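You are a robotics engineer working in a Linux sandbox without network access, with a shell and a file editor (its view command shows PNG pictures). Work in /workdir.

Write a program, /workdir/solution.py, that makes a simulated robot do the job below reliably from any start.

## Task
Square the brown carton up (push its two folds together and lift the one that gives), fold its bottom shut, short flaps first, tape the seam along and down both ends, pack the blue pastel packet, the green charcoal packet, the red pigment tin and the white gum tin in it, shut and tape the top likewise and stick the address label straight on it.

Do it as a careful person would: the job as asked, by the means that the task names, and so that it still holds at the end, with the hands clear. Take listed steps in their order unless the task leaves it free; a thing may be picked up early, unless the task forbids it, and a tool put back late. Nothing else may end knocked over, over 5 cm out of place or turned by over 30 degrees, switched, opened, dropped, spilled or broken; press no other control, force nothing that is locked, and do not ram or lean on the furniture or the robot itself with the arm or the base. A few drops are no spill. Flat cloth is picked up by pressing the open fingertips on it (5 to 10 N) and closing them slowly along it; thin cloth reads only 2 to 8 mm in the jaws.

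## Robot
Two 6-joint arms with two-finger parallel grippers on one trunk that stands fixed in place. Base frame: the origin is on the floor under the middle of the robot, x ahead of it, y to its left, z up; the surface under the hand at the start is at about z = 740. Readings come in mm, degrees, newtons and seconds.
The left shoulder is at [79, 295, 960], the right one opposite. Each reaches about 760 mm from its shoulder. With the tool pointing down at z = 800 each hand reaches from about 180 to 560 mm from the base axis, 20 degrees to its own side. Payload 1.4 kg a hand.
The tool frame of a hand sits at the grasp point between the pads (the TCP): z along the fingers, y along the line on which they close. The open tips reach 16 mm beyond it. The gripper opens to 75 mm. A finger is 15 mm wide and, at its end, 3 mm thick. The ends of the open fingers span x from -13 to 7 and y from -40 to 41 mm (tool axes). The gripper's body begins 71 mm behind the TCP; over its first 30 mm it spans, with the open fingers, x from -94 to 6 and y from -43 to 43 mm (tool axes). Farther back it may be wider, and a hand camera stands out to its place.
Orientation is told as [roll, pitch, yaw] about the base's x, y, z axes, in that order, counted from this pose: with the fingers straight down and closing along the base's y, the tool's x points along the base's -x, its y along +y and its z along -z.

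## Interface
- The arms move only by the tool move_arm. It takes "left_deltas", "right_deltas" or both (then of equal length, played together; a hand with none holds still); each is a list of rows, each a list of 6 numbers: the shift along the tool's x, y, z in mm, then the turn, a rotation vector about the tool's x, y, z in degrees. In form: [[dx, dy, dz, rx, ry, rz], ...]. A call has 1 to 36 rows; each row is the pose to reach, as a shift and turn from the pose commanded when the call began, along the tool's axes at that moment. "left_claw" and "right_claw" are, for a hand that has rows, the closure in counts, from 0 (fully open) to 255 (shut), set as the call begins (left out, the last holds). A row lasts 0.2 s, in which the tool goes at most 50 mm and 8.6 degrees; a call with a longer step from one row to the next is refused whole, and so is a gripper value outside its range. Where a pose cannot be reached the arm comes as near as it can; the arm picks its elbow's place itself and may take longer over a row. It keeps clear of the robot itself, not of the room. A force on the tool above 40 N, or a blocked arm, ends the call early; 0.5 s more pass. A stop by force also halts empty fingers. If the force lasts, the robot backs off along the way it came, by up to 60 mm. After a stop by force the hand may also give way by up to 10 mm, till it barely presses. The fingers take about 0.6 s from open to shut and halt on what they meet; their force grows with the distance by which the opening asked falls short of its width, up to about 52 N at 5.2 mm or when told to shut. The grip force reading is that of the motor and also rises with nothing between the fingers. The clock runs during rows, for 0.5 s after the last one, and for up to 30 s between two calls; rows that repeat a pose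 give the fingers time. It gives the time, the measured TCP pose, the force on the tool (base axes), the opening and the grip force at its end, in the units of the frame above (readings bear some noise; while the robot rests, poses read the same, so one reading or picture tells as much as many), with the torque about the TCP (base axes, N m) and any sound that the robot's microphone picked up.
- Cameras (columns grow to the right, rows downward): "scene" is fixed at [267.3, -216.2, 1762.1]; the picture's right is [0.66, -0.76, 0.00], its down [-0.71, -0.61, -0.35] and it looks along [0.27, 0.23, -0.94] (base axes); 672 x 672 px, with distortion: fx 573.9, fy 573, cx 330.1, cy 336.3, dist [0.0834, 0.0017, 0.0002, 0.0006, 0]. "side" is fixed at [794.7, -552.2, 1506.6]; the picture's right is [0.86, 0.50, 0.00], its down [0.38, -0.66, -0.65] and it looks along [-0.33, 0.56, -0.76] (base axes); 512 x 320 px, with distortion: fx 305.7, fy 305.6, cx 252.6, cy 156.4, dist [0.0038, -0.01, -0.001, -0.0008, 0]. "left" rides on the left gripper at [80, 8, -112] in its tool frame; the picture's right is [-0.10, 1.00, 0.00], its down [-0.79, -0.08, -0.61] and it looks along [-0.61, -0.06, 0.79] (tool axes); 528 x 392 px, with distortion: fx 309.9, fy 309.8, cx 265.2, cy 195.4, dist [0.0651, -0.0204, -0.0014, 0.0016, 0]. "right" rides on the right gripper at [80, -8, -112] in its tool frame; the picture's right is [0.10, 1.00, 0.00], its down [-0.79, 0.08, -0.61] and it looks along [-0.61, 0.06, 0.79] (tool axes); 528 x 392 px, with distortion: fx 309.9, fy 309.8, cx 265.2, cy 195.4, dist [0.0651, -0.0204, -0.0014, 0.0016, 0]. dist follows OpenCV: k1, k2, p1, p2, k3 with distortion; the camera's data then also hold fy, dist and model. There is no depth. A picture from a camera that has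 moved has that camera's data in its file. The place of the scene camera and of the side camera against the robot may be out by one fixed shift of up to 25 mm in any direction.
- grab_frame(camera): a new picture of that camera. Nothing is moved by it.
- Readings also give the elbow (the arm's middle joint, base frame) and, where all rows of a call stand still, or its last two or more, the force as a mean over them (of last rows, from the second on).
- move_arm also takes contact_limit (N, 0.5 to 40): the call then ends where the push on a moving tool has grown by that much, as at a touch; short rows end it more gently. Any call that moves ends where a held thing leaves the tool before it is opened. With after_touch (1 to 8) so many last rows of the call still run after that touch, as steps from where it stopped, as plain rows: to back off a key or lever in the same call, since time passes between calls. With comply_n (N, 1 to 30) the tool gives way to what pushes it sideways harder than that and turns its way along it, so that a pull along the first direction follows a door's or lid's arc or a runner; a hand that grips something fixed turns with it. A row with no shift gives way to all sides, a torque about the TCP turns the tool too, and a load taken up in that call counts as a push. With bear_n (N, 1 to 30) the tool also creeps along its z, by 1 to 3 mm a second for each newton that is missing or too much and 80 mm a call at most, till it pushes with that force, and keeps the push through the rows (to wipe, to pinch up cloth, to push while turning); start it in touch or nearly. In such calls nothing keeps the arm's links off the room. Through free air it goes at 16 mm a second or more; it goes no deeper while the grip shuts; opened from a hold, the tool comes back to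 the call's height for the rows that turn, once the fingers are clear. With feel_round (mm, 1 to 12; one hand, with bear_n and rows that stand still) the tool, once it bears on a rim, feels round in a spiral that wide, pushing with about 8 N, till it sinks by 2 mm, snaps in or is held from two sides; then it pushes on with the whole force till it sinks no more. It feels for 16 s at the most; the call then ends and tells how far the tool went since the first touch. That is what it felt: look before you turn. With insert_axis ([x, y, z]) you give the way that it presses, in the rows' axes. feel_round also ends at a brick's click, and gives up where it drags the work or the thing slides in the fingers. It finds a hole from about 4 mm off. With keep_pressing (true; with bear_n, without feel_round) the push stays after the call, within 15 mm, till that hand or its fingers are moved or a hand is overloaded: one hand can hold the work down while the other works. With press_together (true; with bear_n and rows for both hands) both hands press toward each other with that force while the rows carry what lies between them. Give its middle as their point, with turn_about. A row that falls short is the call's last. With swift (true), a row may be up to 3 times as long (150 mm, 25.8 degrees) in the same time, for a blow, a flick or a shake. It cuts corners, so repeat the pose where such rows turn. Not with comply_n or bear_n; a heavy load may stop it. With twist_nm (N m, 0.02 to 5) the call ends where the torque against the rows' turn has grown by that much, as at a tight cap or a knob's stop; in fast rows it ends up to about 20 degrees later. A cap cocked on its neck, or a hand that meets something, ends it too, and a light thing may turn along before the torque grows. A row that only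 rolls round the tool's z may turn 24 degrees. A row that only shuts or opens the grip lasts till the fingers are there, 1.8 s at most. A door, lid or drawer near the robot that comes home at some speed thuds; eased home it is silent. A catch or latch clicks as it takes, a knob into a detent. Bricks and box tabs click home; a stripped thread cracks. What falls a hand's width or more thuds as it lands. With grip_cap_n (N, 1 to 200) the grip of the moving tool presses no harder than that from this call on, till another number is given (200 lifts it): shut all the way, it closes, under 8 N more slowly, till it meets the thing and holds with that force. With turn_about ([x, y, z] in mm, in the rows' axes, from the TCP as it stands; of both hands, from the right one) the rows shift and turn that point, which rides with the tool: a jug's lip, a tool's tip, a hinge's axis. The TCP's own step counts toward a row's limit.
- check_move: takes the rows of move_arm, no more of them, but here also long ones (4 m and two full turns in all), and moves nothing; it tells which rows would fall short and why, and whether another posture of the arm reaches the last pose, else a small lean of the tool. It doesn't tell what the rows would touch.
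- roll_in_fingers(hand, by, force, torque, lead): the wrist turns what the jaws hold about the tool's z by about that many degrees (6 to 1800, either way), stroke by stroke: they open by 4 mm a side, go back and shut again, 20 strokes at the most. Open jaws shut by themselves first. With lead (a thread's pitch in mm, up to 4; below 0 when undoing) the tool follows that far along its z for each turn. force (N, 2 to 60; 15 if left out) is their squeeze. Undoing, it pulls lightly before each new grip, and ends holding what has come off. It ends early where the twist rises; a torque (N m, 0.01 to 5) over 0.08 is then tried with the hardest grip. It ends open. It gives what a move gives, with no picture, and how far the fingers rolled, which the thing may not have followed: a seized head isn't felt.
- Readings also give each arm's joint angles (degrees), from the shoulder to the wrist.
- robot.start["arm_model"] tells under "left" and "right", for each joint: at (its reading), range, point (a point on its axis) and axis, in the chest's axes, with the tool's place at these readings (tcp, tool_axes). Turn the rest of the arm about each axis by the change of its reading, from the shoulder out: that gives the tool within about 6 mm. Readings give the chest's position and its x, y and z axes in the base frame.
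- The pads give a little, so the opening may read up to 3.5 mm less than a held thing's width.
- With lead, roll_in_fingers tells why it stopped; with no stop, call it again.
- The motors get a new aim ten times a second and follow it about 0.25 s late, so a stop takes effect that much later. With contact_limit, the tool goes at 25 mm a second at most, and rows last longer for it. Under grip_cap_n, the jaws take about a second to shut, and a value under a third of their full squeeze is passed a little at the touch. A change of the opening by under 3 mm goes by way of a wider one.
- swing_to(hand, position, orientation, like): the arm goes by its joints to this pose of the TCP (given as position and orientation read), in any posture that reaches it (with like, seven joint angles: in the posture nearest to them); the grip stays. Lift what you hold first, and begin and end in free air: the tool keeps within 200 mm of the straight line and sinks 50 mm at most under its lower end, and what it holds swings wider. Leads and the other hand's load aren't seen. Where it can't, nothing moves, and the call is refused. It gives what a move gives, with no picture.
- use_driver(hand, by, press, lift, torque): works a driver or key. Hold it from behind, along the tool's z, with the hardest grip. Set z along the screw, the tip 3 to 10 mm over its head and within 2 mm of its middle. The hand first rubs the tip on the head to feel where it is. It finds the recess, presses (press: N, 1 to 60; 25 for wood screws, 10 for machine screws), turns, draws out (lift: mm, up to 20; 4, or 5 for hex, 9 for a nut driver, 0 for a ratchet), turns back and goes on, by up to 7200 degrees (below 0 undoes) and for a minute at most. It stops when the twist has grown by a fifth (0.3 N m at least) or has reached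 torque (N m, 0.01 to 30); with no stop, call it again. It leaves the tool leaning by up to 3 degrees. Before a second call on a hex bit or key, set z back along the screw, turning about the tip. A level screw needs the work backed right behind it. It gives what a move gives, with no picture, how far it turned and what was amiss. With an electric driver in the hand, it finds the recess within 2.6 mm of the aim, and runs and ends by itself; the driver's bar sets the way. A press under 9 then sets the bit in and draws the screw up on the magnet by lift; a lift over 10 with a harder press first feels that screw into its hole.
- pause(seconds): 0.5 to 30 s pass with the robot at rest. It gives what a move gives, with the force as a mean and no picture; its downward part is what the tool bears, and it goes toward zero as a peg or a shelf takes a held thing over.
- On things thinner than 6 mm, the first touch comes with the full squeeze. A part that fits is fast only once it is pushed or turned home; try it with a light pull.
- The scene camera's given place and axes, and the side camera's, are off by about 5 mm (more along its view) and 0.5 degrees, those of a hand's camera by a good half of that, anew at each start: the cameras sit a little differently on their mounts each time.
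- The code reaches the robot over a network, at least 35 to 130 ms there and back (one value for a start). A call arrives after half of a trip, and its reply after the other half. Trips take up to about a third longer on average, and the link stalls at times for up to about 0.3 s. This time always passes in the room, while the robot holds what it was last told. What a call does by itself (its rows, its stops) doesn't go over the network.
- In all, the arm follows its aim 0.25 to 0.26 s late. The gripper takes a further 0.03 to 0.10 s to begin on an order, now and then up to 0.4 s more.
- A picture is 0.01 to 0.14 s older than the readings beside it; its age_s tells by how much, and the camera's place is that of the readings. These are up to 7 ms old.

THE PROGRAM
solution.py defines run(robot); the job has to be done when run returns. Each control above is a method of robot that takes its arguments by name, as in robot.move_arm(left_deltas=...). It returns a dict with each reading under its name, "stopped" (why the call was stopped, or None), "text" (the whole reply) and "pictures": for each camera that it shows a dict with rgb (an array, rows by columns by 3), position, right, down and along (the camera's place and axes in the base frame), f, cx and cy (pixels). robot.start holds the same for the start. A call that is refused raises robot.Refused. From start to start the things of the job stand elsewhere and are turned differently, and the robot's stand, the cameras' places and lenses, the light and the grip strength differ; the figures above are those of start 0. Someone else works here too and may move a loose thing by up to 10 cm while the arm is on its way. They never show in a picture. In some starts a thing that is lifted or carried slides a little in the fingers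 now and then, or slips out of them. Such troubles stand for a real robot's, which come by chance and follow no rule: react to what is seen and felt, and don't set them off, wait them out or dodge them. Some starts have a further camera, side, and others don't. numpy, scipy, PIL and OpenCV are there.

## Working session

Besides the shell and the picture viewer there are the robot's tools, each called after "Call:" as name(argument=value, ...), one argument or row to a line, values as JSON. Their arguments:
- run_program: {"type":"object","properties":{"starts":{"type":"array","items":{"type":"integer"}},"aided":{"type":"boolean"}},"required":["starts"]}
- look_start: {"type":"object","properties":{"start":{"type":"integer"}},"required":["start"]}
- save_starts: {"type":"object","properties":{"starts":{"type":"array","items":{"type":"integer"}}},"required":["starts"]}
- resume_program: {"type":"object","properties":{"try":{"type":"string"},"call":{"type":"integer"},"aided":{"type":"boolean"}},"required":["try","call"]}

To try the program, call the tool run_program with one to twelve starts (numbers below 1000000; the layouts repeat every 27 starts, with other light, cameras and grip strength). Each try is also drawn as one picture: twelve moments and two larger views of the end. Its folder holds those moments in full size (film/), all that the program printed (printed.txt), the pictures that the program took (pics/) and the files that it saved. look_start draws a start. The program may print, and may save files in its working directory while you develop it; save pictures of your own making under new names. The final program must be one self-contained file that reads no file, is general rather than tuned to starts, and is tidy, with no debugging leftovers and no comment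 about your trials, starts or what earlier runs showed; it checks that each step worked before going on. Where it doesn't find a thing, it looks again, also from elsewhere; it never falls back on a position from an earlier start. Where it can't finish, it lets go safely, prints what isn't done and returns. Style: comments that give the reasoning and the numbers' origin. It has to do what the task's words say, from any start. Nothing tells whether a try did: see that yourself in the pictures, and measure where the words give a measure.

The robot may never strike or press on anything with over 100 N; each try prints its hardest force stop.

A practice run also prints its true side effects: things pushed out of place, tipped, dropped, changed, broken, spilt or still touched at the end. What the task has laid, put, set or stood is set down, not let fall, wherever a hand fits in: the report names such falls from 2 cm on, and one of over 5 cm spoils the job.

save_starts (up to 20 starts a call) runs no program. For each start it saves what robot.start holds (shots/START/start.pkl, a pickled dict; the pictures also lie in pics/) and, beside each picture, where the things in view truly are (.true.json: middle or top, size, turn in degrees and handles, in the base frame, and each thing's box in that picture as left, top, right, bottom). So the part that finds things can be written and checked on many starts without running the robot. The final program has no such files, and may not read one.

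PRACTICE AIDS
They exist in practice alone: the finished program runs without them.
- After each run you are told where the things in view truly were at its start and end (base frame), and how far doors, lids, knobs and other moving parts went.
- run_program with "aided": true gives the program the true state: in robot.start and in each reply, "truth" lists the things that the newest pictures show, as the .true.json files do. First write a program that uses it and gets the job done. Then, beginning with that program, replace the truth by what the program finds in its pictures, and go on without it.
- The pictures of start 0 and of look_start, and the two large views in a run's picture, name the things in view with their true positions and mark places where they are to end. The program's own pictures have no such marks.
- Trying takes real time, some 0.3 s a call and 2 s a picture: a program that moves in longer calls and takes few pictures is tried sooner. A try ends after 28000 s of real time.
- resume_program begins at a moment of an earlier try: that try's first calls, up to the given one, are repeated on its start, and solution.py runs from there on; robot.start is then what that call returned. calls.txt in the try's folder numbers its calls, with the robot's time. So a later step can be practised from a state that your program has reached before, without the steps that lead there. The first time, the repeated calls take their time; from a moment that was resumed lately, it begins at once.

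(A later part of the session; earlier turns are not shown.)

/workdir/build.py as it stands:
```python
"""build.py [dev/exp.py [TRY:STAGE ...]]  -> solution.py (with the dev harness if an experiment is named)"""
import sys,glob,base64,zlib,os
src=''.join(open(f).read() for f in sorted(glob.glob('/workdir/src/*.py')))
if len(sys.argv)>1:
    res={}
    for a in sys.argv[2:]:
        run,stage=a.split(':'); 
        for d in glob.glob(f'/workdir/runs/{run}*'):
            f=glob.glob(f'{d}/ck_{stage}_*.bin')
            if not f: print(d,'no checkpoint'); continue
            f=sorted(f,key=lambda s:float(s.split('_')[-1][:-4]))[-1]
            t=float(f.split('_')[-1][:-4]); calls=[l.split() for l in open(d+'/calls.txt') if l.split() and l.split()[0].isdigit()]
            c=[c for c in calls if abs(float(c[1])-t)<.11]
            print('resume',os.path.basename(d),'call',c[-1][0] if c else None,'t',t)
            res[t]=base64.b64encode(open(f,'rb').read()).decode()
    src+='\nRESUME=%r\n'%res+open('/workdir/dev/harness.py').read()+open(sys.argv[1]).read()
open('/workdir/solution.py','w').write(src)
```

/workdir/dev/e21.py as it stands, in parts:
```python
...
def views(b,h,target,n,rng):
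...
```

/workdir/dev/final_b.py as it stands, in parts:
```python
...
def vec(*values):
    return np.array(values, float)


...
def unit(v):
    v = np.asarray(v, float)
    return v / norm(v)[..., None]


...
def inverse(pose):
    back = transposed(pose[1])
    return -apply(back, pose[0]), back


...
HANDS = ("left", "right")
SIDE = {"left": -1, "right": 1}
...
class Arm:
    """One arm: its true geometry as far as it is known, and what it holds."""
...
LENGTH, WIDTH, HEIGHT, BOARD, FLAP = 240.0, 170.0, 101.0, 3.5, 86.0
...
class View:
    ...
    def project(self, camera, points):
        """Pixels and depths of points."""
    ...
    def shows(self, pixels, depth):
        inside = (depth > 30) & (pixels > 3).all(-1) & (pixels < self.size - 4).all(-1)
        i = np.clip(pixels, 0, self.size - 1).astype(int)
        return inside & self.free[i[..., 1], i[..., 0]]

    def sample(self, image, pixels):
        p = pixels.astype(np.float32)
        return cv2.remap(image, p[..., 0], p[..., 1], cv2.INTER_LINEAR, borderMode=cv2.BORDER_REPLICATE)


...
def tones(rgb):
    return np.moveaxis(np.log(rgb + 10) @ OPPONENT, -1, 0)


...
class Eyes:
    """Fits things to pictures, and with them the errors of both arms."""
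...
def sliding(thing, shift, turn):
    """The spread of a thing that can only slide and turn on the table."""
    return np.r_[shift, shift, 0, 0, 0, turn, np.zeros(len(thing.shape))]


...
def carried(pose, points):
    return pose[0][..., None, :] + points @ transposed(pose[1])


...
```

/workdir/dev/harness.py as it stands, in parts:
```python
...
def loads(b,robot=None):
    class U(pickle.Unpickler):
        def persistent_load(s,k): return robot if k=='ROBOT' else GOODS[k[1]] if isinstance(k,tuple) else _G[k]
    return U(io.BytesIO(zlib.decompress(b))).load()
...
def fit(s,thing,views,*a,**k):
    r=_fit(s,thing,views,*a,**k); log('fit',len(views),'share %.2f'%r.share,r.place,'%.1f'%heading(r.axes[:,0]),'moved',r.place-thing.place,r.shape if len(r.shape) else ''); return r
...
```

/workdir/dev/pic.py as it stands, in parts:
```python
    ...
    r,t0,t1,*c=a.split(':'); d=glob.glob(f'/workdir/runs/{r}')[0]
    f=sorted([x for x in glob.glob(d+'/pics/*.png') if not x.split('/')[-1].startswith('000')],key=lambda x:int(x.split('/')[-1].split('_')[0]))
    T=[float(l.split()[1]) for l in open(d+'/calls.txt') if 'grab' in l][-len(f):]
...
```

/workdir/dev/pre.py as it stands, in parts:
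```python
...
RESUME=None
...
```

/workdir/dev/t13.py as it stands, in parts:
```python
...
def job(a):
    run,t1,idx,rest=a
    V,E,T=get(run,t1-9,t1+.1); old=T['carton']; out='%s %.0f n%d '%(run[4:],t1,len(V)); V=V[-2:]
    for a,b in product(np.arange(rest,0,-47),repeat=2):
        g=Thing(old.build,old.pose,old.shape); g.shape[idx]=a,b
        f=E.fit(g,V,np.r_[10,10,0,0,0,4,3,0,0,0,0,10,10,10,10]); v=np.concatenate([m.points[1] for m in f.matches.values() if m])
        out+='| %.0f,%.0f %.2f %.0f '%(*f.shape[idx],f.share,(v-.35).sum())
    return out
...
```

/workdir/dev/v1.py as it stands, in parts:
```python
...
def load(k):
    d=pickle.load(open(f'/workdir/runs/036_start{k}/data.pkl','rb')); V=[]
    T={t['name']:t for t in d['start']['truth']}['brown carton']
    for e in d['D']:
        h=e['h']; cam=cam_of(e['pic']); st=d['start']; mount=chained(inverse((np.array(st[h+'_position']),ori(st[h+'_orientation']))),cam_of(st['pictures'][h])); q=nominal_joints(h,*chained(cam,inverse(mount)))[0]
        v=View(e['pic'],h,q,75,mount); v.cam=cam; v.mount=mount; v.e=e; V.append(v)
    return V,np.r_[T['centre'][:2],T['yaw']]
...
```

View /workdir/v/a.png

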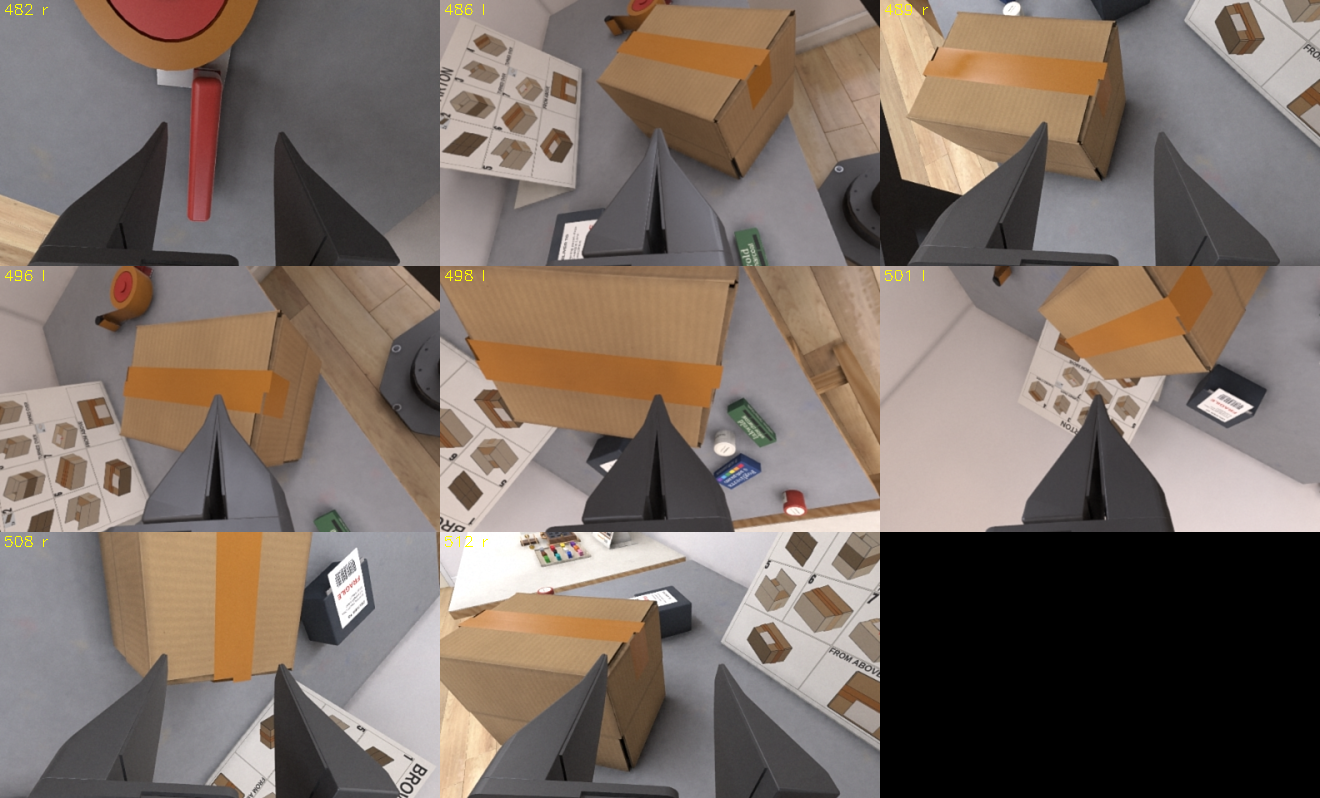

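```bash
cd /workdir; python build.py; cat > dev/ends.py <<'E'
import sys,glob,cv2,numpy as np
# ends.py RUNPREFIX cam : for each try, the picture after the top taping that shows most of the end wall (last of the check)
pre,cam=sys.argv[1:3]; which=int(sys.argv[3]) if len(sys.argv)>3 else -1; W=330; ims=[]
for d in sorted(glob.glob(f'/workdir/runs/{pre}*')):
    f=sorted([x for x in glob.glob(d+'/pics/*.png') if not x.split('/')[-1].startswith('000')],key=lambda x:int(x.split('/')[-1].split('_')[0]))
    L=[l.split() for l in open(d+'/calls.txt')]
    T=[float(l[1]) for l in L if 'grab' in l[3]][-len(f):]
    C=[float(l[1]) for l in L if 'check' in l[3]]
    if not C: continue
    P=[(t,x,x.split('_')[-1][0]) for x,t in zip(f,T) if t>C[which] and x.split('_')[-1][0] in 'lr']
    # sequence: r (gun), l r (carton), l.. (left check), r.. (right check)
    s=''.join(p[2] for p in P); import re
    m=re.match(r'r+(?:lr|rl)+?(l+)(r+)',s) or re.match(r'r+l+r+(l+)(r+)',s)
    k=(m.end(1) if cam=='l' else m.end(2))-1
    if cam=='r':
        k=m.start(2)
        while k+1<m.end(2) and P[k+1][0]-P[k][0]<6.5 and k-m.start(2)<4: k+=1
    i=cv2.imread(P[k][1]); i=cv2.resize(i[:340],(W,W*340//528),interpolation=cv2.INTER_AREA)
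    i=(255*(i/255.)**.75).astype('u1')
    cv2.putText(i,'%s %.0f n%d'%(d[-4:],P[k][0],k+1-m.start(1 if cam=='l' else 2)),(3,14),0,.5,(0,0,255),2); ims.append(i)
c=4; ims+=[0*ims[0]]*(-len(ims)%c); cv2.imwrite('/workdir/v/a.png',np.vstack([np.hstack(ims[i:i+c]) for i in range(0,len(ims),c)]))
E
python dev/ends.py 092 r; grep -n "def look" -A48 src/60_scene.py; grep -n "def tones" -A12 src/*.py; grep -n "def shows" -A14 src/*.py
```

```text
123:    def look(self, hand, points, room=None, **wishes):
124-        room = room or self.room()
125-        for tries_left in (2, 1, 0):
126-            try:
127-                self.body.travel({hand: self.vantage(hand, points, room, **wishes)}, room)
128-                return self.picture(hand)
129-            except GiveUp:
130-                if not tries_left:
131-                    raise
132-
133-    def holds(self, hand):
134-        # A grip can slacken for a moment and catch again.
135-        if self.body.reply[hand + "_gripper_force"] < 4:
136-            self.body.wait(1)
137-        # The pads give, so the opening reads up to 3.5 mm too little.  A stop can leave empty jaws at any width.
138-        play = self.body.opening(hand) - self.in_hand[hand].width
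139-        return -7 < play < 4 and self.body.reply[hand + "_gripper_force"] > 4
140-
141-    def check_hold(self, hand):
142-        if not self.holds(hand):
143-            raise GiveUp(f"the {self.in_hand[hand].name} is not in the fingers")
144-
145-    def hover(self, name, hand, grasp, height):
146-        """Bring the open hand to so high over a grasp of a thing, till its camera agrees to within a few mm."""
147-        for _ in range(4):
148-            before = self.things[name]
149-            if not self.confirm(name, hand):
150-                raise GiveUp(f"the {name} was no longer in its place")
151-            place, axes = chained(self.things[name].pose, grasp)
152-            if norm(self.things[name].place - before.place) < 5 and self.things[name].share > 0.55:
153-                break
154-            self.body.move({hand: Goal(place + height * Z, axes)}, rows=2)
155-        return place, axes
156-
157-    def step_aside(self, *hands):
158-        self.body.travel({hand: ASIDE for hand in hands}, self.room())
159-
160-    def search(self, name, views, learn=False, spread=(7, 5), fallen=False):
161-        """The thing as a search of the whole table finds it, or None if the views do not show it."""
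162-        sample, yaws = SOUGHT[name]
163-        spread = sliding(sample, spread[0], spread[1] * (len(yaws) > 1))
164-        for guess, score in candidates(self.eyes, views, sample, yaws, self.edges, self.parts(name)):
165-            found = self.eyes.fit(guess, views, spread, learn) if score > 0.3 else guess
166-            if fallen and "tin" in name and score > 0.3 and found.share < 0.66:
167-                # A single picture cannot tell a lying tin from a standing one whose outline is partly hidden.
168-                lying = [self.eyes.fit(tin, views[-3:], sliding(tin, 7, 12))
169-                         for tin in toppled(guess) if len(views) > 1]
170-                found = max([found, *lying], key=lambda tin: tin.share - 0.1 * (not upright(tin)))
171-            # The plainer its colours stand out, the more of its outline may be hidden.
src/40_vision.py:75:def tones(rgb):
src/40_vision.py-76-    return np.moveaxis(np.log(rgb + 10) @ OPPONENT, -1, 0)
src/40_vision.py-77-
src/40_vision.py-78-
src/40_vision.py-79-def table_brightness(image, free):
src/40_vision.py-80-    """How bright the grey table is, or would be, at each pixel; sunlight falls on parts of it."""
src/40_vision.py-81-    light, warm, green = tones(image[::4, ::4])
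src/40_vision.py-82-    greyness = free[::4, ::4] / (0.005 + (warm + 0.04) ** 2 + green ** 2) + 1e-3
src/40_vision.py-83-    level = np.median(light[greyness >= np.percentile(greyness, 92)])
src/40_vision.py-84-    for _ in range(4):
src/40_vision.py-85-        weight = greyness / (1 + ((light - level) / 0.2) ** 2) ** 2
src/40_vision.py-86-        level = cv2.GaussianBlur(weight * light, (0, 0), 11) / cv2.GaussianBlur(weight, (0, 0), 11)
src/40_vision.py-87-    return cv2.resize(level, image.shape[1::-1]).astype(np.float32)
src/40_vision.py:57:    def shows(self, pixels, depth):
src/40_vision.py-58-        inside = (depth > 30) & (pixels > 3).all(-1) & (pixels < self.size - 4).all(-1)
src/40_vision.py-59-        i = np.clip(pixels, 0, self.size - 1).astype(int)
src/40_vision.py-60-        return inside & self.free[i[..., 1], i[..., 0]]
src/40_vision.py-61-
src/40_vision.py-62-    def sample(self, image, pixels):
src/40_vision.py-63-        p = pixels.astype(np.float32)
src/40_vision.py-64-        return cv2.remap(image, p[..., 0], p[..., 1], cv2.INTER_LINEAR, borderMode=cv2.BORDER_REPLICATE)
src/40_vision.py-65-
src/40_vision.py-66-
src/40_vision.py-67-def ramp(value, zero, one):
src/40_vision.py-68-    return np.clip((value - zero) / (one - zero), 0, 1)
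src/40_vision.py-69-
src/40_vision.py-70-
src/40_vision.py-71-# Brightness, red against blue, and green against both.  Of the logarithms, shade changes only the first.
```

View /workdir/v/a.png

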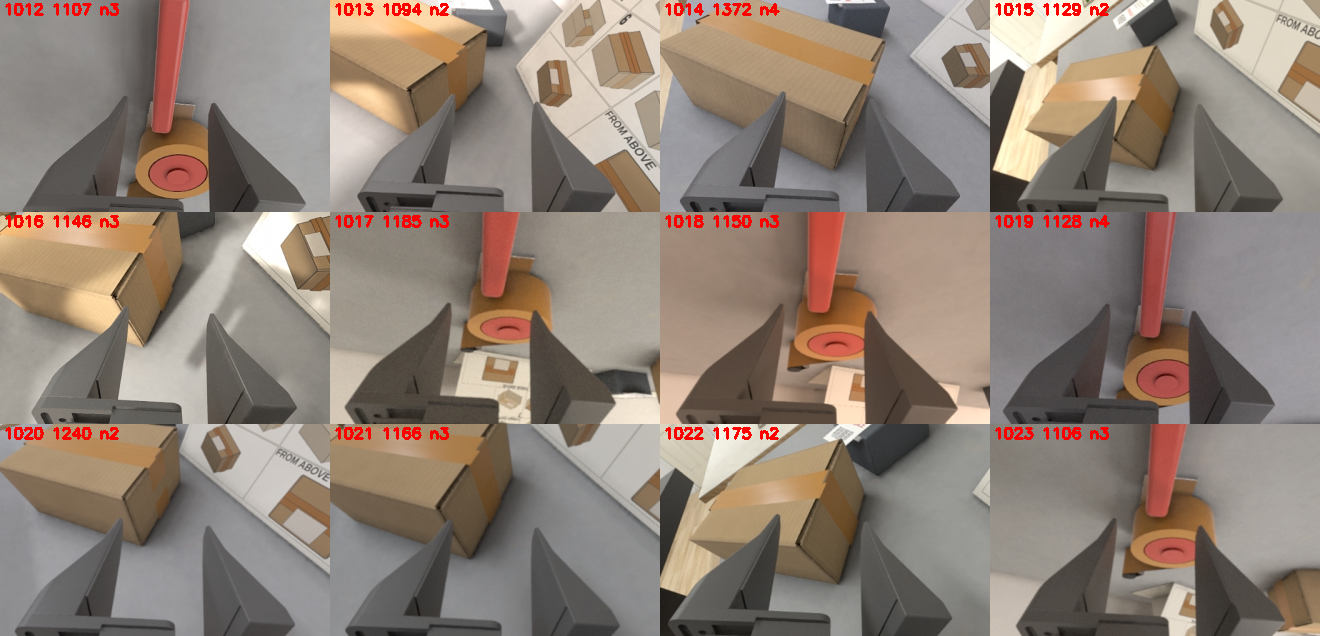

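```bash
cd /workdir; python - <<'E'
s=open('dev/ends.py').read()
s=s.replace("    i=cv2.imread(P[k][1]);","""    def red(x):
        i=cv2.imread(x).astype(int); return ((i[...,2]>2.2*i[...,1])&(i[...,2]>90)).mean()
    while red(P[k][1])>0.015: k-=1
    i=cv2.imread(P[k][1]);""")
s=s.replace("    if not C: continue","    if not C or (len(sys.argv)>4 and d[-4:] not in sys.argv[4]): continue")
open('dev/ends.py','w').write(s)
E
python dev/ends.py 092 r -1 1012,1017,1018,1019,1023; sed -n 1,122p src/60_scene.py; sed -n 1,56p src/40_vision.py
```

```text
# ---------------------------------------------------------------- looking

# Joint angles at which an arm waits out of the way, over its own end of the table.
ASIDE = vec(-50, -12, 95, 55, 90, 0)
ORIENTATIONS = cone(-Z, 95, 13000)[0]


def patch(x, y, depth, breadth):
    """A grid of points on the table."""
    return vec(*[(x + i * depth / 2, y + j * breadth / 2, TABLE + 20) for i in (-1, 0, 1) for j in (-1, -0.3, 0.3, 1)])


# Until the things are found, the hands keep out of all the space that they might fill.
UNKNOWN_ROOM = Room([fixed(block(150, 1200, -900, 900, 0, 810)), fixed(block(500, 1200, -300, 500, 0, 830)),
                     fixed(block(640, 1200, -900, 900, 0, 1020))])
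CARTON_AREA, GUN_AREA, CARD_AREA = patch(430, -200, 330, 520), patch(450, -530, 380, 200), patch(720, -260, 160, 640)
NEAR_GOODS_AREA, FAR_GOODS_AREA = patch(400, 170, 320, 520), patch(620, 100, 300, 460)
WHOLE_TABLE = [("left", NEAR_GOODS_AREA), ("left", FAR_GOODS_AREA), ("right", CARTON_AREA), ("right", GUN_AREA)]


def resting(build, height=0, shape=()):
    return Thing(build, ((TABLE + height) * Z, np.eye(3)), shape)


# What is searched for: a sample of the thing, and the headings that it may have.
SOUGHT = {"carton": (resting(lying_carton_parts, 0, [FLAT_CORNER] + [0] * 8), np.arange(-150, -29, 4)),
          "gun": (resting(gun_parts, GUN_HEIGHT), np.arange(-60, 90, 5)),
          "label": (resting(label_parts, 75), np.arange(-175, 0, 6)),
          **{name: (resting(build), np.arange(0, 180, 10) if "packet" in name else [0])
             for name, build in GOODS.items()}}


def upright(thing):
    return thing.axes[2, 2] > 0.7


def toppled(tin):
    """The ways in which a tin might lie on its side, about where it is thought to stand."""
    radius, _, middle = tin.parts()[0].shape.half
    return [Thing(tin.build, (tin.place + radius * Z - middle * axes[:, 2], axes))
            for axes in rz(np.arange(0, 360, 30)) @ about(1, 90)]


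def sliding(thing, shift, turn):
    """The spread of a thing that can only slide and turn on the table."""
    return np.r_[shift, shift, 0, 0, 0, turn, np.zeros(len(thing.shape))]


# A thing in the fingers: its name, the thing as it lay before, the fingertips' pose on it and the width between them.
Held = namedtuple("Held", "name thing grasp width")


class Scene:
    """The robot and all that it knows of the table."""

    def __init__(self, robot):
        self.body = Body(robot)
        self.eyes = Eyes(self.body.arms)
        self.things = {}
        self.turned_over = False
        self.retrying = False       # whether the present step has gone wrong before
        self.packed = {}            # the goods that are in the carton, with their places in its axes
        self.in_hand = {}           # for each hand that holds a thing, the Held
        self.lost = {}              # for each hand that has lost a thing, the Held and where the hand was
        self.carton_doubts = []     # other states in which the carton may be, if the present step goes wrong
        self.gun_home = None        # the pose in which the gun lay when it was first taken
        self.dabbing = None         # the right hand's axes for pressing on the label
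        self.edges = None           # x of the table's front edge, y of its left edge
        # The carton's poses for the steps of the job; it has one for taping each of its two sides.
        self.squaring_spot = self.folding_spot = self.packing_spot = self.taping_spots = None
        self.rng = np.random.default_rng(0)
        self.first_views = {hand: self.view_of(hand, robot.start) for hand in HANDS}

    def parts(self, *without):
        return [part for name, thing in self.things.items() if name not in without for part in thing.parts()]

    def room(self, *without):
        return Room(self.parts(*without))

    def others_than(self, name):
        """The other goods that lie on the table."""
        return [good for good in GOODS if good in self.things and good != name]

    def view_of(self, hand, reply):
        body = self.body
        # The other arm is masked out, but not what it holds.
        bare = copy(body.arms[other(hand)])
        bare.held = NOTHING
        return View(reply["pictures"][hand], body.arms[hand], body.q(hand), body.opening(hand),
                    bare.balls(body.q(other(hand))))

    def picture(self, hand):
        return self.view_of(hand, self.body.robot.grab_frame(camera=hand))

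    def vantage(self, hand, points, room, distances=(230, 420), unlike=()):
        """A free posture, not far off, from which the camera sees the points, and differently from earlier views."""
        body, lens, n = self.body, copy(self.first_views[hand]), len(ORIENTATIONS)
        lens.free = lens.hand_mask(body.opening(hand) + 5) == 0
        arm, axes = body.arms[hand], ORIENTATIONS @ MOUNT[hand][1]
        # The lower half of the picture is mostly filled by the fingers.
        sight = apply(axes, unit(self.rng.uniform((-0.3, -0.4, 1), (0.3, -0.05, 1), (n, 3))))
        eye = points.mean(0) - sight * self.rng.uniform(*distances, (n, 1))
        q, margin = arm.joints(eye + apply(ORIENTATIONS, arm.point - MOUNT[hand][0]), ORIENTATIONS)
        q, eye, axes, sight = (a[(margin > 4) & (sight[:, 2] < -0.45)] for a in (q, eye, axes, sight))
        seen = lens.shows(*lens.project((ORIGIN, np.eye(3)), (points - eye[:, None]) @ axes))
        merit = -0.5 * sight[:, 2] - np.abs(q - body.drives[hand].aim).max(1) / 250
        if unlike:
            merit += np.min([norm(sight - unit(points.mean(0) - self.eyes.camera(view)[0])).clip(max=0.7)
                             + (norm((q - view.q)[:, :5]) / 60 + 2 * (view.hand != hand)).clip(max=1.3)
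                             for view in unlike], 0)
        free = body.gap_function(hand, room, body.drives[other(hand)].aim)
        others = body.arms[other(hand)].balls(body.q(other(hand)))
        best = np.argsort(-merit - 3 * seen.mean(1))[:500]
        best = best[free(q[best]) > 30][:120]
        if not len(best):
            raise GiveUp(f"the {hand} hand finds no place to look from")
        rays = points[:, None] + np.linspace(0.12, 0.9, 14)[:, None] * (eye[best, None, None] - points[:, None])
        clear = (room.gaps(rays, 0).min(-1) > 6) & (ball_gap((rays, np.zeros(14)), others) > 10)
        return q[best[np.argmax(merit[best] + 3 * (seen[best] & clear).mean(1))]]



# ---------------------------------------------------------------- pictures

def finger_hulls(opening):
    """Convex pieces that cover the hand as its camera sees it (tool axes)."""
    # Distance from the tip, least x and thickness of a finger, read off the pictures.
    cuts = ((0, -6, 2), (26, -32, 7), (64, -75, 25), (90, -94, 27))
    hulls = []
    for s in (-1, 1):
        rings = [[(x, s * (opening / 2 + y), 16 - t) for x in (low, 7) for y in (0, thick)] for t, low, thick in cuts]
        hulls += [vec(*a, *b) for a, b in zip(rings, rings[1:])]
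    return hulls + [block(-94, 6, -50, 50, -85, -61).corners]


class View:
    """One picture of a hand camera, with the posture in which it was taken."""

    def __init__(self, picture, arm, q, opening, other_arm):
        self.hand, self.q, self.load = arm.hand, q, arm.load
        self.rgb = np.asarray(picture["rgb"])
        self.focal = vec(picture["f"], picture.get("fy", picture["f"]))
        self.centre = vec(picture["cx"], picture["cy"])
        self.dist = np.asarray(picture.get("dist", np.zeros(5)), float)
        self.size = vec(*self.rgb.shape[1::-1])
        hand_mask = self.hand_mask(opening)
        hidden = cv2.dilate(hand_mask, np.ones((11, 11), np.uint8))
        if len(arm.held):
            outline = cv2.convexHull(self.project(MOUNT[arm.hand], arm.held[:, :3])[0].astype(np.int32))
            cv2.polylines(cv2.fillConvexPoly(hidden, outline, 1), [outline], True, 1, 24)
        for pixel, depth, radius in zip(*self.project(arm.camera(q), other_arm[0]), other_arm[1]):
            if depth > radius + 5 and np.abs(pixel - self.centre).max() < 480:
                cv2.circle(hidden, tuple(pixel.astype(int).tolist()), int(self.focal[0] * (radius + 5) / depth), 1, -1)
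        self.free = hidden == 0
        # The fingers are neutral grey, which gives the camera's colour cast.
        own = self.rgb[cv2.erode(hand_mask, np.ones((25, 25), np.uint8)) > 0].mean(0)
        self.image = cv2.GaussianBlur((self.rgb * own.mean() / own).astype(np.float32), (0, 0), 0.8)
        self.image = np.dstack([self.image, table_brightness(self.image, self.free)])

    def hand_mask(self, opening):
        mask = np.zeros(self.rgb.shape[:2], np.uint8)
        for hull in finger_hulls(opening):
            cv2.fillConvexPoly(mask, cv2.convexHull(self.project(MOUNT[self.hand], hull)[0].astype(np.int32)), 1)
        return mask

    def project(self, camera, points):
        """Pixels and depths of points."""
        p = (points - camera[0]) @ camera[1]
        depth = p[..., 2]
        x, y = (np.clip(p[..., k] / np.maximum(depth, 1), -1.6, 1.6) for k in (0, 1))
        k1, k2, p1, p2, k3 = self.dist
        r2 = np.minimum(x * x + y * y, 1.5)
        gain = 1 + r2 * (k1 + r2 * (k2 + r2 * k3))
        bent = (x * gain + 2 * p1 * x * y + p2 * (r2 + 2 * x * x), y * gain + 2 * p2 * x * y + p1 * (r2 + 2 * y * y))
        return np.stack(bent, -1) * self.focal + self.centre, depth
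```

View /workdir/v/a.png

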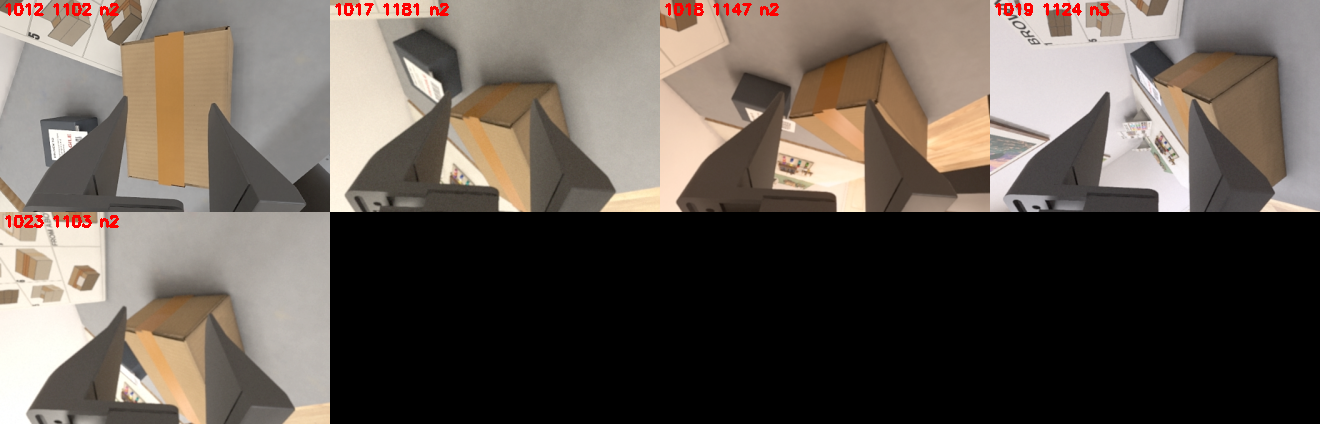

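```bash
cd /workdir; cat dev/pre.py; ls runs/*/views.bin | awk -F/ '{print $2}' | cut -c1-3 | uniq -c | tail -8; cat > dev/k1.py <<'E'
import glob,sys
NOLOG=1; RESUME={}
exec(''.join(open(f).read() for f in sorted(glob.glob('/workdir/src/*.py')))); exec(open('/workdir/dev/harness.py').read())
out=[]
for d in sorted(glob.glob('/workdir/runs/091*')+glob.glob('/workdir/runs/093*')+glob.glob('/workdir/runs/089*')):
    try: V,_=loads(open(d+'/views.bin','rb').read())
    except Exception as e: print(d,e); continue
    for t,names,b in V:
        if 'tape_shows' not in names: continue
        view,errs,cov,things=loads(b)
        arms={h:Arm(h) for h in HANDS}
        for h in HANDS: arms[h].errors=errs[h]
        eyes=Eyes(arms); eyes.cov=cov; carton=things['carton']; s=SIDE[view.hand]
        found,camera=eyes.fit(carton,[view],sliding(carton,4,2)),eyes.camera(view)
        r={}
        for tag,downs in (('pos',range(6,27,4)),('neg',range(74,95,4))):
            points=vec(*[(s*(LENGTH/2+BOARD),0,HEIGHT/2-down) for down in downs])
            pixels,depth=view.project(camera,carried(found.pose,points[:,None]+np.outer(np.arange(-54,55,9),Y)))
            r[tag]=np.where(view.shows(pixels,depth),tones(view.sample(view.image,pixels)[...,:3])[1],np.nan)
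            r[tag+'f']=unit(carried(inverse(found.pose),camera[0])[0]-points[-1])[0]*s
        out.append((d.split('/')[-1],t,view.hand,'green packet' not in things,found.share,r))
pickle.dump(out,open('/workdir/dev/k1.pkl','wb')); print(len(out))
E
time python dev/k1.py
```

```text
import sys,pickle,json,itertools; sys.path.insert(0,'/workdir/dev')
RESUME=None
for f_ in('lib0','hand','steps'): exec(open('/workdir/dev/%s.py'%f_).read())
K={h:Kin(h) for h in HANDS}
      1 084
      1 085
      1 086
      1 087
      1 088
     12 089
     12 091
      1 093
202
real	0m10.496s
user	0m20.257s
sys	0m0.258s
```

```bash
cd /workdir; cat > dev/k2.py <<'E'
import pickle,numpy as np,warnings; warnings.simplefilter('ignore')
D=pickle.load(open('/workdir/dev/k1.pkl','rb'))
def so(w): return np.array([w[:,k-1:k+2].min(1)-(w[:,k-4]+w[:,k+4])/2 for k in range(4,9)])
def so2(w): return np.array([np.median(w[:,k-1:k+2].mean(1)-np.maximum(w[:,k-4],w[:,k+4])) for k in range(4,9)])
for d,t,h,top,share,r in D:
    if r['posf']<.1: continue
    a,b=so(r['pos']),so(r['neg'])
    print(d[-8:],'%.0f'%t,h[0],'T' if top else 'B','sh %.2f f %.2f'%(share,r['posf']),'vis %.1f'%np.isfinite(a).mean(),'old %.1f'%(a>.06).any(0).mean(),'new %.2f'%np.nanmax(so2(r['pos'])),
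      *(() if top else ('| neg vis %.1f old %.1f new %.2f'%(np.isfinite(b).mean(),(b>.06).any(0).mean(),np.nanmax(so2(r['neg']))),)))
E
python dev/k2.py | awk '{printf "%s%s", $0, (NR%1? "  ||  ":"\n")}' | cut -c1-100 | sed 's/start//' | head -130
```

```text
_68 529 l B sh 0.54 f 0.38 vis 1.0 old 1.0 new 0.69 | neg vis 1.0 old 0.0 new 0.00
_68 542 r B sh 0.53 f 0.42 vis 1.0 old 1.0 new 0.21 | neg vis 0.7 old 0.0 new nan
_68 1112 l T sh 0.67 f 0.46 vis 1.0 old 1.0 new 0.48
_68 1124 r T sh 0.48 f 0.62 vis 1.0 old 1.0 new 0.39
_69 659 l B sh 0.51 f 0.38 vis 1.0 old 1.0 new 0.80 | neg vis 1.0 old 0.0 new -0.01
_69 670 r B sh 0.46 f 0.43 vis 1.0 old 1.0 new 0.32 | neg vis 1.0 old 0.0 new -0.01
_69 1285 l T sh 0.57 f 0.35 vis 1.0 old 1.0 new 0.39
_69 1304 r T sh 0.66 f 0.40 vis 1.0 old 1.0 new 0.12
_70 539 l B sh 0.50 f 0.33 vis 0.1 old 0.0 new nan | neg vis 0.0 old 0.0 new nan
_70 541 l B sh 0.56 f 0.50 vis 0.1 old 0.2 new nan | neg vis 0.2 old 0.0 new nan
_70 544 l B sh 0.56 f 0.84 vis 0.5 old 1.0 new 0.82 | neg vis 1.0 old 0.0 new 0.01
_70 554 r B sh 0.63 f 0.50 vis 0.9 old 1.0 new 0.43 | neg vis 0.0 old 0.0 new nan
_70 1090 l T sh 0.61 f 0.36 vis 1.0 old 1.0 new 0.42
_70 1106 r T sh 0.64 f 0.52 vis 1.0 old 1.0 new 0.32
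_71 637 l B sh 0.55 f 0.43 vis 1.0 old 1.0 new 0.84 | neg vis 1.0 old 0.0 new 0.01
_71 652 r B sh 0.51 f 0.46 vis 1.0 old 1.0 new 0.17 | neg vis 1.0 old 0.0 new -0.01
_71 1166 l T sh 0.61 f 0.39 vis 1.0 old 1.0 new 0.48
_71 1179 r T sh 0.65 f 0.45 vis 0.1 old 0.0 new nan
_71 1181 r T sh 0.62 f 0.56 vis 1.0 old 1.0 new 0.50
_72 662 l B sh 0.63 f 0.33 vis 0.0 old 0.0 new nan | neg vis 0.2 old 0.0 new -0.02
_72 665 l B sh 0.54 f 0.45 vis 1.0 old 1.0 new 0.50 | neg vis 1.0 old 0.0 new 0.00
_72 676 r B sh 0.55 f 0.65 vis 1.0 old 1.0 new 0.43 | neg vis 0.2 old 0.0 new nan
_72 1218 l T sh 0.71 f 0.38 vis 0.1 old 0.0 new nan
_72 1221 l T sh 0.63 f 0.33 vis 0.9 old 1.0 new 0.38
_72 1231 r T sh 0.68 f 0.38 vis 1.0 old 1.0 new 0.35
_73 595 l B sh 0.55 f 0.43 vis 1.0 old 1.0 new 0.76 | neg vis 1.0 old 0.0 new 0.00
_73 611 r B sh 0.58 f 0.49 vis 1.0 old 1.0 new 0.31 | neg vis 1.0 old 0.0 new 0.01
_73 1163 l T sh 0.69 f 0.37 vis 1.0 old 1.0 new 0.54
_73 1180 r T sh 0.49 f 0.78 vis 0.3 old 0.5 new -0.08
_73 1182 r T sh 0.42 f 0.53 vis 1.0 old 1.0 new 0.37
_74 619 l B sh 0.52 f 0.41 vis 1.0 old 1.0 new 0.63 | neg vis 1.0 old 0.0 new -0.00
_74 637 r B sh 0.57 f 0.31 vis 1.0 old 0.0 new -0.08 | neg vis 1.0 old 0.0 new -0.01
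_74 639 r B sh 0.53 f 0.62 vis 0.9 old 1.0 new 0.23 | neg vis 1.0 old 0.0 new 0.01
_74 1265 l T sh 0.59 f 0.37 vis 0.8 old 1.0 new 0.59
_74 1277 r T sh 0.46 f 0.49 vis 0.6 old 1.0 new 0.20
_75 602 l B sh 0.49 f 0.42 vis 1.0 old 1.0 new 0.58 | neg vis 1.0 old 0.0 new 0.01
_75 613 r B sh 0.53 f 0.37 vis 0.5 old 0.3 new -0.13 | neg vis 0.4 old 0.0 new 0.00
_75 1166 l T sh 0.66 f 0.32 vis 1.0 old 1.0 new 0.34
_75 1173 r T sh 0.54 f 0.39 vis 1.0 old 1.0 new 0.30
_76 610 l B sh 0.42 f 0.43 vis 1.0 old 1.0 new 0.70 | neg vis 1.0 old 0.0 new -0.01
_76 628 r B sh 0.59 f 0.52 vis 0.9 old 1.0 new 0.27 | neg vis 0.3 old 0.0 new nan
_76 1166 l T sh 0.63 f 0.38 vis 1.0 old 1.0 new 0.37
_76 1179 r T sh 0.73 f 0.64 vis 1.0 old 1.0 new 0.36
_77 582 l B sh 0.46 f 0.42 vis 1.0 old 1.0 new 0.71 | neg vis 1.0 old 0.0 new 0.01
_77 598 r B sh 0.53 f 0.51 vis 0.5 old 0.7 new nan | neg vis 0.4 old 0.0 new 0.00
_77 600 r B sh 0.59 f 0.61 vis 0.2 old 0.7 new nan | neg vis 1.0 old 0.0 new 0.01
_77 1171 l T sh 0.58 f 0.35 vis 1.0 old 1.0 new 0.35
_77 1184 r T sh 0.56 f 0.42 vis 1.0 old 1.0 new 0.38
_78 654 l B sh 0.41 f 0.35 vis 1.0 old 1.0 new 0.74 | neg vis 1.0 old 0.0 new 0.01
_78 669 r B sh 0.56 f 0.33 vis 1.0 old 0.3 new 0.05 | neg vis 1.0 old 0.0 new -0.00
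_78 672 r B sh 0.54 f 0.64 vis 0.9 old 1.0 new 0.36 | neg vis 1.0 old 0.0 new 0.00
_78 1234 l T sh 0.57 f 0.36 vis 0.8 old 1.0 new 0.44
_78 1247 r T sh 0.55 f 0.37 vis 1.0 old 1.0 new 0.22
_79 578 l B sh 0.57 f 0.38 vis 1.0 old 1.0 new 0.55 | neg vis 1.0 old 0.0 new -0.00
_79 583 l B sh 0.60 f 0.22 vis 1.0 old 1.0 new 0.35 | neg vis 1.0 old 0.3 new 0.03
_79 593 r B sh 0.58 f 0.44 vis 1.0 old 1.0 new 0.27 | neg vis 0.2 old 0.0 new -0.00
_79 1157 l T sh 0.61 f 0.36 vis 0.0 old 0.0 new nan
_79 1160 l T sh 0.58 f 0.39 vis 1.0 old 1.0 new 0.52
_79 1171 r T sh 0.64 f 0.42 vis 1.0 old 1.0 new 0.27
tart1002 520 l B sh 0.46 f 0.38 vis 1.0 old 1.0 new 0.45 | neg vis 1.0 old 0.0 new 0.00
tart1002 531 r B sh 0.51 f 0.40 vis 1.0 old 1.0 new 0.25 | neg vis 0.4 old 0.0 new nan
tart1002 1102 l T sh 0.48 f 0.39 vis 0.6 old 1.0 new 0.38
tart1002 1115 r T sh 0.61 f 0.46 vis 1.0 old 1.0 new 0.28
tart1004 678 l B sh 0.46 f 0.39 vis 0.5 old 0.7 new nan | neg vis 0.0 old 0.0 new nan
tart1004 681 l B sh 0.48 f 0.33 vis 1.0 old 1.0 new 0.58 | neg vis 1.0 old 0.0 new 0.00
tart1004 694 r B sh 0.55 f 0.56 vis 0.1 old 0.3 new nan | neg vis 1.0 old 0.0 new 0.00
tart1004 1250 l T sh 0.54 f 0.33 vis 1.0 old 1.0 new 0.65
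tart1004 1264 r T sh 0.70 f 0.37 vis 1.0 old 1.0 new 0.17
tart1006 617 l B sh 0.59 f 0.38 vis 1.0 old 1.0 new 0.45 | neg vis 1.0 old 0.0 new -0.00
tart1006 622 l B sh 0.59 f 0.22 vis 1.0 old 1.0 new 0.18 | neg vis 1.0 old 0.0 new 0.00
tart1006 633 r B sh 0.65 f 0.31 vis 1.0 old 1.0 new 0.18 | neg vis 1.0 old 0.0 new 0.00
tart1006 1164 l T sh 0.62 f 0.44 vis 1.0 old 1.0 new 0.43
tart1006 1175 r T sh 0.67 f 0.44 vis 1.0 old 1.0 new 0.27
tart1007 593 l B sh 0.56 f 0.33 vis 0.0 old 0.0 new nan | neg vis 0.0 old 0.0 new nan
tart1007 596 l B sh 0.54 f 0.51 vis 0.2 old 0.3 new nan | neg vis 0.1 old 0.0 new nan
tart1007 598 l B sh 0.41 f 0.85 vis 0.5 old 1.0 new 0.78 | neg vis 0.9 old 0.0 new 0.01
tart1007 614 r B sh 0.54 f 0.45 vis 1.0 old 1.0 new 0.25 | neg vis 1.0 old 0.0 new 0.01
tart1007 1208 l T sh 0.59 f 0.35 vis 0.7 old 1.0 new 0.38
tart1007 1223 r T sh 0.61 f 0.45 vis 1.0 old 1.0 new 0.28
tart1008 607 l B sh 0.62 f 0.31 vis 1.0 old 1.0 new 0.46 | neg vis 1.0 old 0.0 new 0.00
tart1008 619 r B sh 0.52 f 0.49 vis 1.0 old 1.0 new 0.33 | neg vis 1.0 old 0.0 new 0.01
tart1008 1172 l T sh 0.70 f 0.38 vis 0.2 old 0.0 new -0.12
tart1008 1174 l T sh 0.60 f 0.32 vis 1.0 old 1.0 new 0.35
tart1008 1185 r T sh 0.61 f 0.43 vis 1.0 old 1.0 new 0.29
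tart1009 568 l B sh 0.58 f 0.39 vis 0.9 old 1.0 new 0.44 | neg vis 1.0 old 0.0 new 0.01
tart1009 573 l B sh 0.66 f 0.59 vis 0.5 old 1.0 new 0.52 | neg vis 0.0 old 0.0 new nan
tart1009 584 r B sh 0.57 f 0.36 vis 1.0 old 1.0 new 0.08 | neg vis 1.0 old 0.0 new 0.02
tart1009 1110 l T sh 0.62 f 0.43 vis 1.0 old 1.0 new 0.45
tart1009 1126 r T sh 0.64 f 0.55 vis 1.0 old 1.0 new 0.51
tart1010 545 l B sh 0.49 f 0.43 vis 1.0 old 1.0 new 0.76 | neg vis 1.0 old 0.0 new -0.01
tart1010 560 r B sh 0.52 f 0.49 vis 1.0 old 1.0 new 0.17 | neg vis 1.0 old 0.0 new -0.02
tart1010 1074 l T sh 0.63 f 0.35 vis 0.7 old 1.0 new 0.39
tart1010 1088 r T sh 0.51 f 0.44 vis 1.0 old 1.0 new 0.15
tart1011 645 l B sh 0.63 f 0.38 vis 0.6 old 1.0 new 0.63 | neg vis 0.0 old 0.0 new nan
tart1011 656 r B sh 0.64 f 0.68 vis 1.0 old 1.0 new 0.42 | neg vis 0.0 old 0.0 new nan
tart1011 1190 l T sh 0.74 f 0.33 vis 0.0 old 0.0 new nan
tart1011 1193 l T sh 0.62 f 0.51 vis 1.0 old 1.0 new 0.58
tart1011 1202 r T sh 0.59 f 0.49 vis 0.7 old 1.0 new 0.33
_80 670 l B sh 0.49 f 0.34 vis 1.0 old 1.0 new 0.63 | neg vis 1.0 old 0.0 new 0.01
_80 682 r B sh 0.50 f 0.32 vis 0.9 old 1.0 new 0.17 | neg vis 0.6 old 0.0 new 0.00
_80 1199 l T sh 0.59 f 0.37 vis 0.0 old 0.0 new nan
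_80 1201 l T sh 0.57 f 0.41 vis 1.0 old 1.0 new 0.51
_80 1212 r T sh 0.61 f 0.46 vis 1.0 old 1.0 new 0.33
_81 598 l B sh 0.54 f 0.41 vis 0.9 old 1.0 new 0.74 | neg vis 0.1 old 0.0 new nan
_81 610 r B sh 0.59 f 0.39 vis 1.0 old 1.0 new 0.23 | neg vis 1.0 old 0.0 new 0.00
_81 1120 l T sh 0.64 f 0.35 vis 0.8 old 1.0 new 0.39
_81 1136 r T sh 0.52 f 0.52 vis 0.9 old 1.0 new 0.30
_82 718 l B sh 0.62 f 0.33 vis 0.1 old 0.0 new nan | neg vis 0.2 old 0.0 new -0.01
_82 721 l B sh 0.55 f 0.45 vis 1.0 old 1.0 new 0.50 | neg vis 1.0 old 0.0 new 0.01
_82 732 r B sh 0.63 f 0.66 vis 1.0 old 1.0 new 0.43 | neg vis 0.3 old 0.0 new 0.00
_82 1310 l T sh 0.71 f 0.39 vis 0.1 old 0.0 new nan
_82 1314 l T sh 0.67 f 0.36 vis 1.0 old 1.0 new 0.45
_82 1325 r T sh 0.52 f 0.51 vis 0.6 old 1.0 new 0.38
_83 665 l B sh 0.50 f 0.41 vis 1.0 old 1.0 new 0.60 | neg vis 1.0 old 0.0 new -0.00
_83 677 r B sh 0.60 f 0.66 vis 1.0 old 1.0 new 0.41 | neg vis 0.1 old 0.0 new nan
_83 1199 l T sh 0.61 f 0.36 vis 0.0 old 0.0 new nan
_83 1201 l T sh 0.65 f 0.38 vis 1.0 old 1.0 new 0.52
_83 1214 r T sh 0.70 f 0.58 vis 0.1 old 0.2 new nan
tart1014 496 l B sh 0.54 f 0.39 vis 0.9 old 1.0 new 0.58 | neg vis 1.0 old 0.0 new -0.00
tart1014 501 l B sh 0.72 f 0.61 vis 0.6 old 1.0 new 0.46 | neg vis 0.0 old 0.0 new nan
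tart1014 512 r B sh 0.57 f 0.34 vis 1.0 old 1.0 new 0.08 | neg vis 1.0 old 0.0 new -0.00
```

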